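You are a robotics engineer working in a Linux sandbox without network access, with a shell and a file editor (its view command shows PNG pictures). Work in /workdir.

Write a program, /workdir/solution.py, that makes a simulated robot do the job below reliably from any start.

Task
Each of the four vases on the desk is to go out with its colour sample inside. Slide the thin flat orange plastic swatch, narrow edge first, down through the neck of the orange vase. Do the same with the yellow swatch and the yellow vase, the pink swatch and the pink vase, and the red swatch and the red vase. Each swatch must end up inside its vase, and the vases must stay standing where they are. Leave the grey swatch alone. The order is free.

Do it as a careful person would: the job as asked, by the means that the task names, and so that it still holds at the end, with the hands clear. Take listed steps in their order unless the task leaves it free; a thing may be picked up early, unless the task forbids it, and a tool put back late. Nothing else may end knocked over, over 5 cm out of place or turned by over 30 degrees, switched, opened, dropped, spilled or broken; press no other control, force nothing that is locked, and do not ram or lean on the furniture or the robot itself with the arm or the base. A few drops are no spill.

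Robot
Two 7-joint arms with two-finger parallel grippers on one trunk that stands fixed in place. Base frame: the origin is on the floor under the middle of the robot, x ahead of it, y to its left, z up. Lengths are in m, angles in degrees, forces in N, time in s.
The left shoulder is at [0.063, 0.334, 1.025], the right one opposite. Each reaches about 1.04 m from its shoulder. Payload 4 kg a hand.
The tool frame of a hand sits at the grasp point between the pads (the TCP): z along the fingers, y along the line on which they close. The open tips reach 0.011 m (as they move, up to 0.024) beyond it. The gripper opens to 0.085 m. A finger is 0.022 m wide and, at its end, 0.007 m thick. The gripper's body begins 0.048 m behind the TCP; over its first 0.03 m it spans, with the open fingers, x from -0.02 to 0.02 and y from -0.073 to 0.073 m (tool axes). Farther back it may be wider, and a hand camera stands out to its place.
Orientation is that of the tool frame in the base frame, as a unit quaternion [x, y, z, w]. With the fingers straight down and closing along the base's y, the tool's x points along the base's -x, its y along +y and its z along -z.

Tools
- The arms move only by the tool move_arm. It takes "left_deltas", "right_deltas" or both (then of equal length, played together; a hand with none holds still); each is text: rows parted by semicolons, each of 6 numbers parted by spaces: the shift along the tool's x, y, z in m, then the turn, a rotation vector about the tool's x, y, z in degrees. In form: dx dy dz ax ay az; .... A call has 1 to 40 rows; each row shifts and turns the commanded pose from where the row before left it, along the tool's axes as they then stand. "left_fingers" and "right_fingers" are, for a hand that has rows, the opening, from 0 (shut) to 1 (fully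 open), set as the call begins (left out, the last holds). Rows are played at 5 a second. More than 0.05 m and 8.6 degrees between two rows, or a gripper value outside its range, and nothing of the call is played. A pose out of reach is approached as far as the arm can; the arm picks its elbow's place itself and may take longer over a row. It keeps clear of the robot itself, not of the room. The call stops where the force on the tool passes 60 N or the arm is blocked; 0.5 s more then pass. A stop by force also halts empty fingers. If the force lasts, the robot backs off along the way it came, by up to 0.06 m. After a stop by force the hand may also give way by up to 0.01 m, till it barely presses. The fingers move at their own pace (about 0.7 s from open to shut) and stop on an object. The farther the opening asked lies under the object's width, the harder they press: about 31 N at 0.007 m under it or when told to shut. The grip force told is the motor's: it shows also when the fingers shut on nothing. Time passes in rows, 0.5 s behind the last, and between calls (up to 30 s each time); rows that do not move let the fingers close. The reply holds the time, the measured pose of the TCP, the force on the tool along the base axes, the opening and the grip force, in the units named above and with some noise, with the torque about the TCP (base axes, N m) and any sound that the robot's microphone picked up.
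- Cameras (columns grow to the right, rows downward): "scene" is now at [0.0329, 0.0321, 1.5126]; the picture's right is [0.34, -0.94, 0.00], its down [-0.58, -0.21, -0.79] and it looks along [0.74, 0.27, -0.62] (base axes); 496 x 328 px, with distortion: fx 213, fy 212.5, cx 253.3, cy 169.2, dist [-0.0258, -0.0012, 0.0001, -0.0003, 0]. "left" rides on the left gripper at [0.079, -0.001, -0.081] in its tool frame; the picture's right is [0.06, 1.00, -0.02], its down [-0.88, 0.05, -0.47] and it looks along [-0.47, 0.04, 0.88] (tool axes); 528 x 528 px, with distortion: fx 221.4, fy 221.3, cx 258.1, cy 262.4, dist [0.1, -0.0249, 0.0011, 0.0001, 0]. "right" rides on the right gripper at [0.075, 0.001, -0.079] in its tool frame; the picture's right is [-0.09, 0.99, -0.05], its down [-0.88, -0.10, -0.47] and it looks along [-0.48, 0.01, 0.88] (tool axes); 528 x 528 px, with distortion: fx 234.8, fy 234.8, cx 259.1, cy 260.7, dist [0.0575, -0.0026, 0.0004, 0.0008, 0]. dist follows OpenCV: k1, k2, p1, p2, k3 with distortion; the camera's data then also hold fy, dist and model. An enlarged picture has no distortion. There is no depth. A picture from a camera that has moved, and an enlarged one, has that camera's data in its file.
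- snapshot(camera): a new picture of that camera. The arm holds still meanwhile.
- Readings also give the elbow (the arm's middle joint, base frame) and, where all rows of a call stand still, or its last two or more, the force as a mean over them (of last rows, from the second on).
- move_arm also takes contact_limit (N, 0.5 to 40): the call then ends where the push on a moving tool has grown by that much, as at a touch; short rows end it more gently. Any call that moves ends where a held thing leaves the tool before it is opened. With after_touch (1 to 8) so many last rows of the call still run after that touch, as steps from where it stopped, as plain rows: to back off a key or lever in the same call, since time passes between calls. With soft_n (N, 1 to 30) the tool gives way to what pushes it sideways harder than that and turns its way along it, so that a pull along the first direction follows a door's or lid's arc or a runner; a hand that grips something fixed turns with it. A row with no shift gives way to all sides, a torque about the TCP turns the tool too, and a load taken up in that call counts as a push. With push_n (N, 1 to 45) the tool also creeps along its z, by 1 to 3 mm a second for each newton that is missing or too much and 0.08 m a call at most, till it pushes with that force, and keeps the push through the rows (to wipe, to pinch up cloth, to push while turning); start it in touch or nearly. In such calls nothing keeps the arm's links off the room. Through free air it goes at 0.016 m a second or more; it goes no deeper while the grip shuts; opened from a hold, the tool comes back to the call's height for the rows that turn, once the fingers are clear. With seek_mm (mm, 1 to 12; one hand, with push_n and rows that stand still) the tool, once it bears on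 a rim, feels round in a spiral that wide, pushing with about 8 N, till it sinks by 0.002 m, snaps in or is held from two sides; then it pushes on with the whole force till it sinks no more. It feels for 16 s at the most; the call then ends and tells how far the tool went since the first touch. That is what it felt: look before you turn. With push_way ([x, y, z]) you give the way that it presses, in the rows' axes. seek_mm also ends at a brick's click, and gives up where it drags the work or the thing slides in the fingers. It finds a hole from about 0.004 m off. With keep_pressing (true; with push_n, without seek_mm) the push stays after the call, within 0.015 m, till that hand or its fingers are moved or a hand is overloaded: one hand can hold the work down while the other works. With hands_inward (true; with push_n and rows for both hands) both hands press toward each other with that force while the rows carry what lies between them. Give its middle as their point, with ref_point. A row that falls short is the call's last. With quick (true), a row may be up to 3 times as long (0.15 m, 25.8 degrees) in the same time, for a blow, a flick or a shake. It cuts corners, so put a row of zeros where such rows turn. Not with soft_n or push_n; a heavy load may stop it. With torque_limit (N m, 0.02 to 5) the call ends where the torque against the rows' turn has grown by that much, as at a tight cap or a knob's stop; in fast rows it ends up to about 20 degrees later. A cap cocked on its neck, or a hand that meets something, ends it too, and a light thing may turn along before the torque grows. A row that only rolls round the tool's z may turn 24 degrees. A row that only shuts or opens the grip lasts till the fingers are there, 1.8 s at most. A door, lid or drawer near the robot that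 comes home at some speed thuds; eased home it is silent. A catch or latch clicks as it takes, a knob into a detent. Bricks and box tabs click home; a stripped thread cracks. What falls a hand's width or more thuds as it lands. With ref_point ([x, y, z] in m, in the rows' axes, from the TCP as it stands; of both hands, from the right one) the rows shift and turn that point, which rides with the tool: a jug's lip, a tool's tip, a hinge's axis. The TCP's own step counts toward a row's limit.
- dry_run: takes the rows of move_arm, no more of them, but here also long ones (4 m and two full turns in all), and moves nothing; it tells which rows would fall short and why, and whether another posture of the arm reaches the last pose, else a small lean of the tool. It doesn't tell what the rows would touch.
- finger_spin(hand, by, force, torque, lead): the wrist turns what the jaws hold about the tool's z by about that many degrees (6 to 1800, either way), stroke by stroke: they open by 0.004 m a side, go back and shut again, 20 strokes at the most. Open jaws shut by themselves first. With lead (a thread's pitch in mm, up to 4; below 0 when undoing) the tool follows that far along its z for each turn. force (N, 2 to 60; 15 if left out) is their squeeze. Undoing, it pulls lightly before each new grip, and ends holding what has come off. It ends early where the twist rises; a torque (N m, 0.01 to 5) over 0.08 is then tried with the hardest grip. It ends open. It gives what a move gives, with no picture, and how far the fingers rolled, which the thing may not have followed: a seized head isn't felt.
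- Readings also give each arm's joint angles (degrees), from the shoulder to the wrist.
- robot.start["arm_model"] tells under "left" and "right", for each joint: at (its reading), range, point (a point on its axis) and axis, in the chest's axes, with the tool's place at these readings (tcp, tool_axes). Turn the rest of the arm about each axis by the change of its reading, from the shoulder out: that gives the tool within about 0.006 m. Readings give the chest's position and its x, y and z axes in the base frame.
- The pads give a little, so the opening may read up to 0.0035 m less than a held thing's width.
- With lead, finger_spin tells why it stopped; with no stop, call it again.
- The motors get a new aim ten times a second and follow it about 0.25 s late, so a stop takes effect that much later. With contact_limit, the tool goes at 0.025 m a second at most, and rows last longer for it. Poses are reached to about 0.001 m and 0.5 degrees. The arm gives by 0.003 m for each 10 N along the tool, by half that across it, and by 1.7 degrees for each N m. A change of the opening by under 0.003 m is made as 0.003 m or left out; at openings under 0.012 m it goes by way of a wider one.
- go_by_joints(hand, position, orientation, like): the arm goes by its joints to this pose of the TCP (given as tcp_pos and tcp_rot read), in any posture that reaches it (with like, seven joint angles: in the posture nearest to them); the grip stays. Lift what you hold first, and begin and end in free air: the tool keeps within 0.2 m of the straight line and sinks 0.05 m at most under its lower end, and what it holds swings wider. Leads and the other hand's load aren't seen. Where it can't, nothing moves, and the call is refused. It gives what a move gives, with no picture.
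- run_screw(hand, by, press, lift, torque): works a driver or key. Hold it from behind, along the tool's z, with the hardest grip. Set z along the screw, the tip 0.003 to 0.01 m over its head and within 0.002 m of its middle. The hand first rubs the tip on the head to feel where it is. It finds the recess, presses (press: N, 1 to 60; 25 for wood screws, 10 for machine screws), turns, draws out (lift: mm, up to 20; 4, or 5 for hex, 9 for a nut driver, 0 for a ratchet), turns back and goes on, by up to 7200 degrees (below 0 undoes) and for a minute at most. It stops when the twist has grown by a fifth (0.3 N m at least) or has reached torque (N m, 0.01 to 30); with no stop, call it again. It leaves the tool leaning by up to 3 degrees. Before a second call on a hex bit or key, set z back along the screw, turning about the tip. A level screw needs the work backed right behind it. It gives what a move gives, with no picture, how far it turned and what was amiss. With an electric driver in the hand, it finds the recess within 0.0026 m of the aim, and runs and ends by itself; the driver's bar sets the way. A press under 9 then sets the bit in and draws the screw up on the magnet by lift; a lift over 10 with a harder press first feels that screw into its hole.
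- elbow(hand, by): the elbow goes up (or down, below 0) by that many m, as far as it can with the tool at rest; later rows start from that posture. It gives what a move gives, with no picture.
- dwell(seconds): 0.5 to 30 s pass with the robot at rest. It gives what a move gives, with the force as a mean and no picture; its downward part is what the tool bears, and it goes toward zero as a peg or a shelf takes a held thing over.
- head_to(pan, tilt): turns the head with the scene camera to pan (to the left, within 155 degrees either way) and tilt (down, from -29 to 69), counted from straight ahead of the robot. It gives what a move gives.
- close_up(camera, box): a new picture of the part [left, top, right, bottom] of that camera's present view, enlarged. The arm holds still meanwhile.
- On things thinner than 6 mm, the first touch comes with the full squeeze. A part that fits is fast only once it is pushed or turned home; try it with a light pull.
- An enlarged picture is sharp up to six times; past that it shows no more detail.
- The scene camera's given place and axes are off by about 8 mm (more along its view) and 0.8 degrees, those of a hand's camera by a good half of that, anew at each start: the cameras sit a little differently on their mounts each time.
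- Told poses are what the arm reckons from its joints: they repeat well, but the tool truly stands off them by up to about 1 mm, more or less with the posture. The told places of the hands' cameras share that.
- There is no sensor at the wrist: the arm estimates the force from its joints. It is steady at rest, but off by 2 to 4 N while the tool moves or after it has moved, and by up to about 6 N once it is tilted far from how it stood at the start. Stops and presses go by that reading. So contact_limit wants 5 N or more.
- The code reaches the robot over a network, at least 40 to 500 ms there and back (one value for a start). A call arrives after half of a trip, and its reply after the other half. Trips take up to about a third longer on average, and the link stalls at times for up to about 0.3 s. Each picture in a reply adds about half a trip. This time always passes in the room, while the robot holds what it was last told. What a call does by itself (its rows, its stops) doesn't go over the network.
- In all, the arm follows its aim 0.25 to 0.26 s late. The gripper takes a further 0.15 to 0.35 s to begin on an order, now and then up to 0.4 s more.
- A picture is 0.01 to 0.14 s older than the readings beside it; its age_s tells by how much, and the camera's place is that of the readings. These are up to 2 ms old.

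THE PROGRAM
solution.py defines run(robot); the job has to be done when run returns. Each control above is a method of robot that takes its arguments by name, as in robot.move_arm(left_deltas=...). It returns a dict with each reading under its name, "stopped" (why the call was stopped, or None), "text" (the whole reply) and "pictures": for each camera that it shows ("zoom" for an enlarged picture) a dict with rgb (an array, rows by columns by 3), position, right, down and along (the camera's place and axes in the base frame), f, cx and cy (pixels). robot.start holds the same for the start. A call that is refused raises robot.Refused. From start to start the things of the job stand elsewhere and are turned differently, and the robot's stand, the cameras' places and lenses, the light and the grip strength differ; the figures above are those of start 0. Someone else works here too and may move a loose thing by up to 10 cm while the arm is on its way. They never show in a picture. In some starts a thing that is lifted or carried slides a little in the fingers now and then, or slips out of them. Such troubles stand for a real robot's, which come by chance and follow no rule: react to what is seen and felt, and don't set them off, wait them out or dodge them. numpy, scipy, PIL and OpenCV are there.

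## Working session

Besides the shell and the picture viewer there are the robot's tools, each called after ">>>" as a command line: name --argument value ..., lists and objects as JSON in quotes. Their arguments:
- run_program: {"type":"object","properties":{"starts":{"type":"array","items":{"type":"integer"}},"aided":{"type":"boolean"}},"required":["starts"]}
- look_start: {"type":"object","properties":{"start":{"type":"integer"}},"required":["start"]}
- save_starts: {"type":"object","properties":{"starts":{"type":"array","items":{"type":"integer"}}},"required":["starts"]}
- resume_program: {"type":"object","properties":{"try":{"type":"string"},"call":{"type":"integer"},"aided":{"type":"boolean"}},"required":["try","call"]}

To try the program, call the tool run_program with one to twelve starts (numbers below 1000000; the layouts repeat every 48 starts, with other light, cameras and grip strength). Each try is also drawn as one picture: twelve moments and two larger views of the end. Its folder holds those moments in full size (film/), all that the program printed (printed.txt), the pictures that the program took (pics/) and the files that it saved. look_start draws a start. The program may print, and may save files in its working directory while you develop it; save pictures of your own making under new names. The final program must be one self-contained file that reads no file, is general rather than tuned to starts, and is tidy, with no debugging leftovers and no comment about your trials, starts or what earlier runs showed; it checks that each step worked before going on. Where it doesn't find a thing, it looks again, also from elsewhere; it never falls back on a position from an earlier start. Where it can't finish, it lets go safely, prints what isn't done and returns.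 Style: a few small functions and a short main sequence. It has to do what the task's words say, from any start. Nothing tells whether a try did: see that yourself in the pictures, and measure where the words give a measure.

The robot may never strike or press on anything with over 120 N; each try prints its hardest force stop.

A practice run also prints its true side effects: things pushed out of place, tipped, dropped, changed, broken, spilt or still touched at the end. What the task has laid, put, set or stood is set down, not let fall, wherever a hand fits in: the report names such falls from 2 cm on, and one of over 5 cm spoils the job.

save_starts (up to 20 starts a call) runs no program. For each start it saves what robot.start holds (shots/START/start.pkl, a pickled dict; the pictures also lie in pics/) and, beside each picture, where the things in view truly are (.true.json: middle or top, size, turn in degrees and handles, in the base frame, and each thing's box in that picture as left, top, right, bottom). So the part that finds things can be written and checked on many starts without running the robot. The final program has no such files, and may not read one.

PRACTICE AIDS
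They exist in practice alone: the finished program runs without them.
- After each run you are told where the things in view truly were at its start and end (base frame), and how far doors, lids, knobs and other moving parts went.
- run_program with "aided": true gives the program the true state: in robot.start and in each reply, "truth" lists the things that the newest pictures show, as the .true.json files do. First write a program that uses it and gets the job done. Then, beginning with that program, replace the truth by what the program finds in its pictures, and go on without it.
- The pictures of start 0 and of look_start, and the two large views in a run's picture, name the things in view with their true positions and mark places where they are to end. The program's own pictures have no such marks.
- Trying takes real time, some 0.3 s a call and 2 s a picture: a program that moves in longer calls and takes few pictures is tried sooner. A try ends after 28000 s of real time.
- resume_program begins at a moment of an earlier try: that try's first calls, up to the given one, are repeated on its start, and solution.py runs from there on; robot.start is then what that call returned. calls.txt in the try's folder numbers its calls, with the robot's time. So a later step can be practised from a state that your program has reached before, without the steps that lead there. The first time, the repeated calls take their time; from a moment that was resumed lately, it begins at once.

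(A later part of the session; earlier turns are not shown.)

View /tmp/m.png

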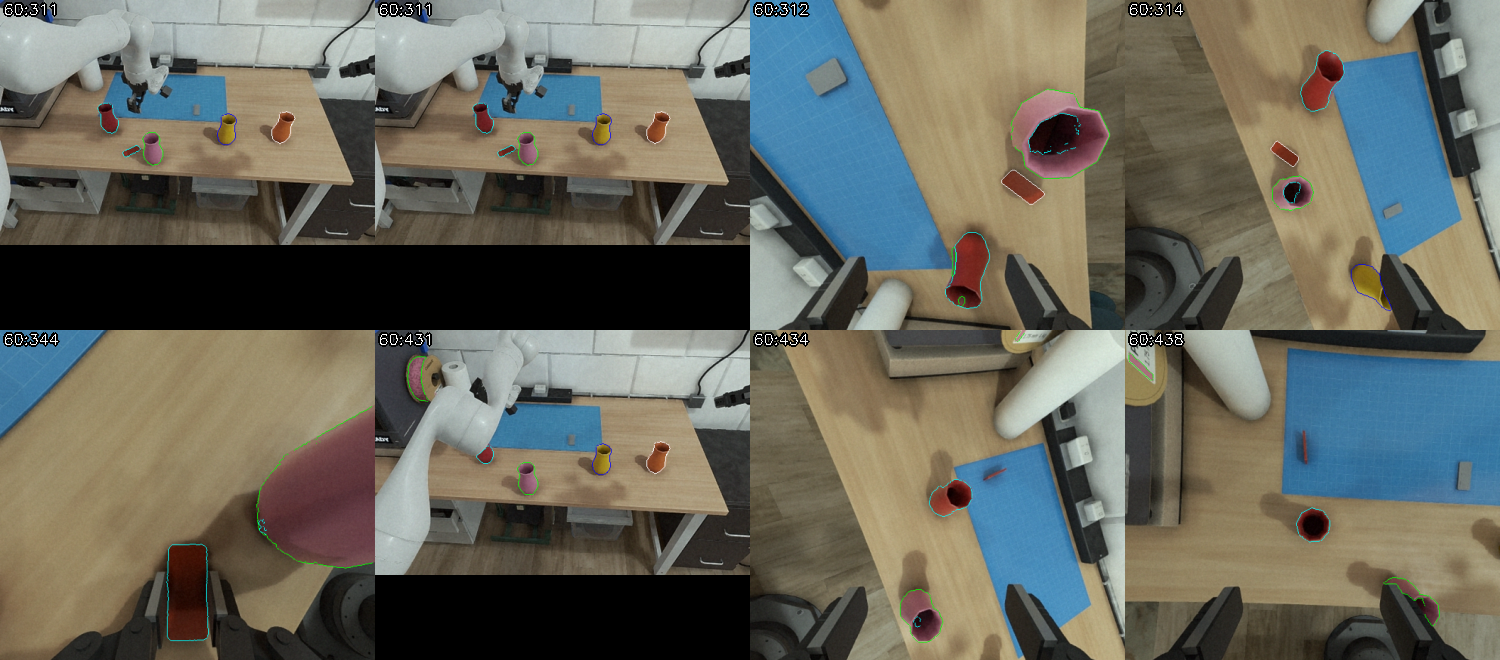

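```bash
cd /workdir && wc -l dev/main.py && sed -n 1,420p dev/main.py
```

```text
1020 dev/main.py
"""Slide each colour swatch, narrow edge first, into the vase of its colour.

Vases and swatches are found by fitting their shapes to coloured outlines. A swatch is pinched by its
long edges at one end with the hand leaning, turned to hang upright, lowered through the neck and let
go. One that can't be pinched like that where it lies is first shifted to a place where it can.
Poses are 4x4 matrices in the base frame; lengths are in m and angles in degrees.
"""
import itertools
from collections import namedtuple
from contextlib import suppress
from functools import partial

import cv2
import numpy as np
from scipy import ndimage
from scipy.optimize import least_squares
from scipy.spatial.transform import Rotation

COLOURS = ("pink", "red", "orange", "yellow")
# Where the colours lie in the plane of (red - green, green - blue) / brightness, with the desk's wood as white.
TINTS = {"pink": ((0.06, -0.2), (0.2, -0.08), (0.38, -0.08), (0.5, -0.45), (0.08, -0.5)),
         "red": ((0.3, -0.19), (0.27, 0), (0.32, 0.16), (0.65, 0.26), (1, 0.2), (1, -0.3), (0.5, -0.27)),
         "orange": ((0.19, -0.08), (0.31, -0.08), (0.9, 0), (0.35, 0.7), (0.22, 0.25)),
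         "yellow": ((-0.12, 0.12), (0, 0.14), (0.12, 0.28), (0.33, 0.7), (0.1, 1), (-0.15, 1)),
         "grey": ((-0.04, -0.13), (-0.16, -0.08), (-0.22, -0.3), (-0.04, -0.32)),
         "blue": ((-0.35, -0.15), (-0.12, -0.38), (-0.25, -0.8), (-0.75, -0.3))}
LEAST_BRIGHTNESS = {"grey": 0.4, "blue": 0.8}
REDNESS = {"red": (0.4, 2), "orange": (-2, 0.4)}  # of a patch as a whole: single pixels of these two look alike

# Shapes at unit scale; the scale itself is measured.
VASE_HEIGHT = 0.13
VASE_RINGS = ((0, 0.028), (0.032, 0.0385), (0.101, 0.0252), (VASE_HEIGHT, 0.0306))  # height, radius
LENGTH, WIDTH, THICKNESS, ROUNDING = 0.07, 0.03, 0.004, 0.005
TALL_THINGS = np.array([(-0.17, 0.19), (0.16, 0.01)])  # where printer and paper roll begin, from the mat's near left corner

FULL_OPENING = 0.085
PAD_WIDTH = 0.022
HAND_CAMERA = np.array([0.079, 0, -0.08])
# Balls that cover a finger: x, y at shut jaws, share of the jaw's travel, z from the tip, radius.
FINGER_BALLS = np.array([(-0.0075, 0.0035, 1, -0.0035, 0.005), (0.0075, 0.0035, 1, -0.0035, 0.005),
                         (0, 0.005, 1, -0.018, 0.012), (0, 0.007, 1, -0.03, 0.013), (0, 0.014, 1, -0.05, 0.022),
                         (0, 0.032, 0.5, -0.072, 0.022), (0, 0.046, 0.15, -0.092, 0.022)])
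# Balls that cover the rest of the hand, with its camera and the wrist: x, y, z, radius.
BODY_BALLS = np.array([(0, 0, -0.07, 0.033), *((0, 0, z, 0.041) for z in np.linspace(-0.1, -0.25, 7)),
                       (0, 0, -0.28, 0.052), (0, 0, -0.31, 0.06), (-0.03, 0, -0.093, 0.022), (-0.03, 0, -0.11, 0.022),
                       (0.08, 0, -0.096, 0.028), *((0.058, y, -0.148, 0.025) for y in (-0.03, 0, 0.03))])
FOREARM_RADIUS = 0.055
UP = np.array([0.0, 0.0, 1.0])
END = -0.28  # where a swatch is pinched for its vase: a share of its length, from its middle
SEARCH_OFFSETS = np.array([(0, 0), (-0.08, 0.15), (-0.08, -0.15)])
ROUNDS, GRIPS_IN_A_ROW = 4, 4

Grip = namedtuple("Grip", "pose opening width cost")
Plan = namedtuple("Plan", "cost arm grip action")
Sighting = namedtuple("Sighting", "view thing place outline share")
Crossing = namedtuple("Crossing", "middle error patches")


class Setback(Exception):
    """A step did not work out."""


# ---------------------------------------------------------------- geometry

def unit(vectors):
    return vectors / np.linalg.norm(vectors, axis=-1, keepdims=True)


def wrap(angles, period=360):
    return (angles + period / 2) % period - period / 2


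def apart(place, other):
    return np.linalg.norm(place[..., :2] - other[..., :2], axis=-1)


def vector(*parts):
    return np.stack(np.broadcast_arrays(*parts), -1).astype(float)


def grid(*values):
    return [axis.ravel() for axis in np.meshgrid(*values, indexing="ij")]


def shift(offsets):
    poses = np.tile(np.eye(4), (*np.shape(offsets)[:-1], 1, 1))
    poses[..., :3, 3] = offsets
    return poses


def turn(axes, *angles):
    angles = vector(*angles)
    poses = shift(np.zeros((*angles.shape[:-1], 3)))
    poses.reshape(-1, 4, 4)[:, :3, :3] = Rotation.from_euler(axes, angles.reshape(-1, len(axes)), True).as_matrix()
    return poses


def position(poses):
    return poses[..., :3, 3]


def transform(poses, points):
    return points @ np.swapaxes(poses[..., :3, :3], -1, -2) + position(poses)[..., None, :]


def difference(pose, other):
    """The shift (base axes) and the rotation vector (own axes) that lead from one pose to the other."""
    return position(other) - position(pose), Rotation.from_matrix(pose[:3, :3].T @ other[:3, :3]).as_rotvec(True)


def alike(pose, other, distance, angle):
    offset, rotation = difference(pose, other)
    return np.linalg.norm(offset) < distance and np.linalg.norm(rotation) < angle


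def euler(rotations):
    """The turns about z, y and z that make up the rotations."""
    (_, _, xz), (_, _, yz), (zx, zy, zz) = np.moveaxis(rotations, (-2, -1), (0, 1))
    return np.degrees(vector(np.arctan2(yz, xz), np.arccos(zz.clip(-1, 1)), np.arctan2(zy, -zx)))


def leaning(heading, tilt, roll=0):
    """The tool pointing down and `tilt` toward `heading`, its camera on that side unless it is rolled."""
    return turn("ZYZ", heading, 180 - tilt, 180 + roll)


def tip_reach(opening):
    """How far the fingertips reach beyond the TCP: they swing on an arc as the jaws close."""
    return np.sqrt(0.0572 ** 2 - (opening / 2 - 0.0052) ** 2) - 0.0328


def closing_sink(poses, opening, width):
    """How far the fingertips sink as the jaws close from an opening to a width."""
    return (tip_reach(opening) - tip_reach(width)) * poses[..., 2, 2]


def finger_balls(opening):
    """Centres (tool frame) and radii of the balls of both fingers."""
    x, y, travel, z, radii = np.repeat(FINGER_BALLS, 2, 0).T
    opening = np.asarray(opening)[..., None]
    return vector(x, (y + travel * opening / 2) * np.resize([1, -1], len(x)), z + tip_reach(opening)), radii


def hull(corners):
    return corners[cv2.convexHull(corners.astype(np.float32), returnPoints=False)[:, 0]]


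def outside(corners, points):
    """How far points in a plane lie outside the convex hull of the corners (below 0: inside)."""
    corners = hull(corners)
    normals = unit((np.roll(corners, -1, 0) - corners)[:, ::-1] * [1, -1])
    return (points @ normals.T - (corners * normals).sum(1)).max(-1)


def convex_parts(kind):
    """Corners of the convex parts of a nine-sided vase or of a swatch, about the middle of its foot."""
    if kind == "vase":
        angles = np.radians(np.arange(0, 360, 40))
        rings = [vector(radius * np.cos(angles), radius * np.sin(angles), z) for z, radius in VASE_RINGS]
        return [np.vstack(rings[:-1]), np.vstack(rings[-2:])]
    end, side, z, angles = grid((-1, 1), (-1, 1), (0, THICKNESS), np.radians((0, 45, 90)))
    return [vector(end * (LENGTH / 2 - ROUNDING * (1 - np.cos(angles))),
                   side * (WIDTH / 2 - ROUNDING * (1 - np.sin(angles))), z)]


SHAPES = {kind: convex_parts(kind) for kind in ("vase", "swatch")}


# ---------------------------------------------------------------- seeing

class Camera:
    """What has been learnt about a camera: how it is off on its mount, and how it renders the desk's wood."""

    def __init__(self):
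        self.mount_error = np.zeros(6)
        self.wood = np.array([180.0, 150.0, 120.0])

    def balance(self, rgb):
        hue, saturation, value = cv2.split(cv2.cvtColor(rgb, cv2.COLOR_RGB2HSV))
        wood = (hue < 35) & (saturation > 40) & (saturation < 150) & (value > 70)
        if wood.mean() > 0.1:
            self.wood = np.median(rgb[wood & (value >= np.median(value[wood]))], 0)
        return cv2.GaussianBlur(rgb / self.wood, (0, 0), 0.7)


class View:
    """A picture as the outlines of its coloured patches, in undistorted pixels from the optical axis."""

    def __init__(self, camera, picture):
        self.camera, self.f, self.origin = camera, picture["f"], np.array(picture["position"])
        self.axes = np.column_stack([picture["right"], picture["down"], picture["along"]])
        lens = np.array([[self.f, 0, picture["cx"]], [0, picture.get("fy", self.f), picture["cy"]], [0, 0, 1]])
        distortion = np.array(picture.get("dist", np.zeros(5)), float)
        red, green, blue = cv2.split(camera.balance(picture["rgb"]))
        brightness = np.max([red, green, blue], 0) + 0.05
        chroma = (red - green) + 1j * (green - blue)
        tints = vector(chroma.real, chroma.imag) / brightness[..., None]
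        self.outlines, self.doubtful = {}, {}
        for colour, corners in TINTS.items():
            mask = (outside(np.array(corners), tints) < 0) & (brightness > LEAST_BRIGHTNESS.get(colour, 0))
            patches, count = ndimage.label(ndimage.binary_opening(mask, np.ones((3, 3))))
            redness = ndimage.mean(tints @ (1, -1), patches, np.arange(count) + 1)
            least, most = REDNESS.get(colour, (-2, 2))
            excess = np.r_[np.inf, np.maximum(least - redness, redness - most)][patches]
            for outlines, mask in ((self.outlines, excess < 0), (self.doubtful, (0 <= excess) & (excess < 0.12))):
                outlines[colour] = [cv2.undistortPoints(edge[:, None], lens, distortion)[:, 0] * self.f
                                    for edge in self.trace(mask, chroma) if len(edge) > 24]

    @staticmethod
    def trace(mask, chroma):
        """The edge of each patch, to a fraction of a pixel, but not where it only fades or the picture ends."""
        steps = np.linspace(-3, 3, 13)[:, None, None]
        for contour in cv2.findContours(mask.astype(np.uint8), cv2.RETR_LIST, cv2.CHAIN_APPROX_NONE)[0]:
            if cv2.contourArea(contour, oriented=True) < -50:
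                edge = contour[:, 0].astype(float)
                outward = unit(ndimage.gaussian_filter1d(edge, 2, 0, order=1, mode="wrap")[:, ::-1] * [-1, 1] + 1e-9)
                across = ndimage.map_coordinates(chroma, (edge + steps * outward).T[::-1], order=1, mode="nearest")
                filled = ((across - across[:, -1:]) / (across[:, :1] - across[:, -1:] + 1e-9)).real.clip(0, 1)
                clear = ((edge > 2) & (edge < np.array(mask.shape[::-1]) - 3)).all(1)
                sharp = abs(across[:, 0] - across[:, -1]) > 0.25 * abs(across[:, 0])
                yield (edge + outward * (filled.sum(1, keepdims=True) / 2 - 3))[clear & sharp]

    def pose(self):
        pose = shift(self.origin + self.axes @ self.camera.mount_error[:3])
        pose[:3, :3] = self.axes @ cv2.Rodrigues(self.camera.mount_error[3:])[0]
        return pose

    def project(self, points):
        local = transform(np.linalg.inv(self.pose()), points)
        return self.f * local[:, :2] / np.maximum(local[:, 2:], 0.01)

    def rays(self, pixels):
        return unit(vector(*pixels.T, self.f) @ self.pose()[:3, :3].T)

    def on_level(self, pixels, z):
        """Where the rays through the pixels come down to the height z."""
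        origin, rays = position(self.pose()), self.rays(pixels)
        return origin[:2] + rays[:, :2] * (z - origin[2]) / np.minimum(rays[:, 2:], -0.05)

    def footprint(self, outline, z):
        """The place and the length of a patch, if it lay flat at the height z."""
        _, sides, yaw = cv2.minAreaRect(self.on_level(outline, z).astype(np.float32))
        return np.r_[self.on_level(outline.mean(0, keepdims=True), z)[0], yaw + 90 * (sides[0] < sides[1])], max(sides)

    def misfit(self, parts, pixels):
        """How far the pixels lie outside the picture of a shape."""
        return np.min([outside(self.project(part), pixels) for part in parts], 0)

    def fit(self, shape, guess, spread, outline):
        """Fit shape(values) to an outline: the values, the pixels on its edge, and the share of the edge seen."""
        sparse = outline[::1 + len(outline) // 120]
        values = guess
        for slack in (4, 1):
            values = least_squares(lambda v: np.r_[self.misfit(shape(v), sparse), (v - guess) / spread], values,
                                   x_scale=spread, loss="cauchy", f_scale=slack, ftol=1e-3, max_nfev=25).x
        corners = np.vstack(shape(values))
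        tolerance = 1 + 0.001 * self.f / np.linalg.norm(corners.mean(0) - self.origin)
        pixels = outline[abs(self.misfit(shape(values), outline)) < tolerance]
        edge = hull(self.project(corners))
        return values, pixels, len(pixels) / abs(edge - np.roll(edge, 1, 0)).max(1).sum()


def crossings(patches, least, most):
    """Where two (view, outline) patches may show one thing of a size in this range, and how far their rays miss."""
    for pair in itertools.combinations(patches, 2):
        origins = np.array([position(view.pose()) for view, _ in pair])
        rays = np.array([view.rays(outline.mean(0)) for view, outline in pair])
        ranges = np.linalg.lstsq(rays.T * [1, -1], origins[1] - origins[0], rcond=None)[0]
        points = origins + ranges[:, None] * rays
        sizes = [np.sqrt(cv2.contourArea(hull(outline).astype(np.float32))) * distance * ray @ view.axes[:, 2] / view.f
                 for (view, outline), distance, ray in zip(pair, ranges, rays)]
        if least < min(sizes) and max(sizes) < most and in_workspace(points[0]) and 0.5 < points[0, 2] < 1.1:
            yield Crossing(points.mean(0), np.linalg.norm(points[0] - points[1]), pair)


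def in_workspace(place):
    return 0.3 < place[0] < 1.1 and abs(place[1]) < 0.75


class Desk:
    """What the cameras have shown. A thing is (colour, kind); its place is x, y and its turn."""

    def __init__(self, robot):
        self.robot = robot
        self.cameras = {name: Camera() for name in ("scene", "left", "right")}
        self.z, self.scale = 0.0, 1.0
        self.places = {}
        self.inserted = set()  # colours whose swatch was last held in its vase's mouth
        self.askew = set()  # colours whose swatch is on the desk but does not lie flat
        self.tried = []  # poses of the grips tried so far
        self.mat = self.top = None  # points that span the mat, and the part of the top known to be there
        self.keep_out = []  # near right corners of the zones where tall things stand, left of the mat

    def pose(self, places):
        x, y, yaw = np.moveaxis(places, -1, 0)
        return shift(vector(x, y, self.z)) @ turn("Z", yaw)

    def shape(self, kind, pose):
        return [transform(pose, part * self.scale) for part in SHAPES[kind]]

    def body(self, thing):
        return self.shape(thing[1], self.pose(self.places[thing]))

    def rim_z(self):
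        return self.z + VASE_HEIGHT * self.scale

    def off_swatch(self, places, points):
        """How far points are from a swatch that lies at these places."""
        local = transform(np.linalg.inv(self.pose(places)), points)
        return np.linalg.norm((abs(local) - self.scale * np.array([LENGTH / 2, WIDTH / 2, THICKNESS])).clip(0), axis=-1)

    def off_mat(self, points):
        return np.full(points.shape[:-1], np.inf) if self.mat is None else outside(self.mat, points[..., :2])

    def others(self, thing):
        return np.array([place for other, place in self.places.items() if other != thing])

    def view(self, name):
        if name != "scene":
            return View(self.cameras[name], self.robot.snapshot(camera=name)["pictures"][name])
        whole = self.robot.start["pictures"]["scene"]
        middle = np.array(whole["rgb"].shape[1::-1]) / 2
        half = middle * min(1, 0.68 * whole["f"] / middle[0])
        box = [int(side) for side in (*(middle - half), *(middle + half))]
        return View(self.cameras[name], self.robot.close_up(camera=name, box=box)["pictures"]["zoom"])

    def trust(self, thing, place):
        """What speaks for a thing being at this place, on the scale of a seen share of its edge."""
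        if not in_workspace(place) or any(other != thing and other[1] == thing[1] and apart(place, there) < 0.02
                                          for other, there in self.places.items()):
            return -np.inf
        if thing in self.places:
            return np.interp(apart(place, self.places[thing]), (0.01, 0.03, 0.12, 0.2), (0.3, 0, 0, -0.3))
        return 0 if self.top is None or outside(self.top, place[:2]) < 0.1 else -0.3

    def outlines(self, view, thing):
        """The outlines in a view that may belong to a thing; of doubtful colour, only where it is expected."""
        colour, kind = thing
        outlines = view.outlines[colour] + [outline for outline in view.doubtful[colour]
                                            if thing in self.places and view.misfit(self.body(thing), outline.mean(0)) < 0]
        for vase in (other for other in self.places if kind == "swatch" and other[1] == "vase"):
            outlines = [outline[view.misfit(self.body(vase), outline) > 2.5] for outline in outlines]
        return [outline for outline in outlines if len(outline) >= 24]

    def locate(self, view, thing):
        """The best sighting of a vase that stands or a swatch that lies flat on the desk, or None."""
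        colour, kind = thing
        best, best_score = None, 0.8 if colour == "grey" else 0.65
        least, most = (0.05, np.inf) if kind == "vase" else (0.035, 0.13)
        for outline in self.outlines(view, thing):
            rough, length = view.footprint(outline, self.z + np.vstack(SHAPES[kind])[:, 2].mean() * self.scale)
            if not (in_workspace(rough) and least < length < most):
                continue
            guesses = [rough]
            if thing in self.places and apart(rough, self.places[thing]) < length:
                guesses.insert(0, self.places[thing])
            for guess in guesses:
                place, pixels, share = view.fit(lambda at: self.shape(kind, self.pose(at)), guess, (0.1, 0.1, 200), outline)
                if share + self.trust(thing, place) > best_score:
                    best, best_score = Sighting(view, thing, place, pixels, share), share + self.trust(thing, place)
                if len(pixels) > 0.8 * len(outline):
                    break
        return best

    def is_news(self, seen):
        """Whether a sighting fits the place known so far worse than the view's own errors explain."""
        if seen.thing not in self.places:
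            return True
        misfits = seen.view.misfit(self.body(seen.thing), seen.outline)
        return np.sqrt(np.mean(misfits ** 2)) * seen.share > 0.9

    def read(self, view):
        """Sight all things in a view and bring their places up to date."""
        things = [(colour, "vase") for colour in COLOURS]
        if view.camera is not self.cameras["scene"]:
            things += sorted(((colour, "swatch") for colour in (*COLOURS, "grey")),
                             key=lambda thing: (thing not in self.places, thing[0] in self.inserted))
        sightings = []
        for seen in filter(None, (self.locate(view, thing) for thing in things)):
            if self.is_news(seen):
                self.places[seen.thing] = seen.place
            sightings.append(seen)
        return sightings

    def look(self, *names):
        """Look with these cameras; gives the things that the last one shows."""
        for name in names:
            sightings = self.read(self.view(name))
        return {seen.thing for seen in sightings}

    def find_vases(self, views):
        """Rough sightings of the vases, and the desk's height, from the level at which most lines of sight cross."""
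        found = [((colour, "vase"), crossing) for colour in COLOURS
                 for crossing in crossings([(view, outline) for view in views for outline in view.outlines[colour]], 0.055, 0.14)
                 if crossing.error < 0.04]
        levels = np.array([crossing.middle[2] for _, crossing in found])
        level = max(levels, key=lambda z: np.exp(-((levels - z) / 0.03) ** 2).sum(), default=0)
        sightings, self.places, self.z = [], {}, level - VASE_HEIGHT / 2
        for thing, (middle, _, patches) in sorted(found, key=lambda item: item[1].error + abs(item[1].middle[2] - level)):
            if abs(middle[2] - level) < 0.04 and all(other != thing and apart(middle, there) > 0.05
                                                     for other, there in self.places.items()):
                self.places[thing] = middle * [1, 1, 0]
                sightings += [Sighting(view, thing, self.places[thing], outline, 1) for view, outline in patches]
        return sightings

    def find_askew(self, views, colour):
        """Look for a swatch that stands on its edge or leans, by where lines of sight cross just over the desk."""
        swatch = (colour, "swatch")
        patches = [(view, outline) for view in views for outline in self.outlines(view, swatch)]
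        for middle, error, pair in crossings(patches, 0.012, 0.07):
            if error < 0.01 and 0 < middle[2] - self.z < 0.05 and self.trust(swatch, middle) >= 0:
                view, outline = min(pair, key=lambda patch: apart(patch[0].origin, middle))
                self.places[swatch] = view.footprint(outline, middle[2])[0]
                self.askew.add(colour)
                return

    def adjust(self, sightings):
        """Fit the cameras' mounts, the desk's height, the scale and the places to all sightings together."""
        sightings = [seen for seen in sightings if seen.share > 0.65 and apart(seen.place, self.places[seen.thing]) < 0.025]
        things = sorted({seen.thing for seen in sightings})
```

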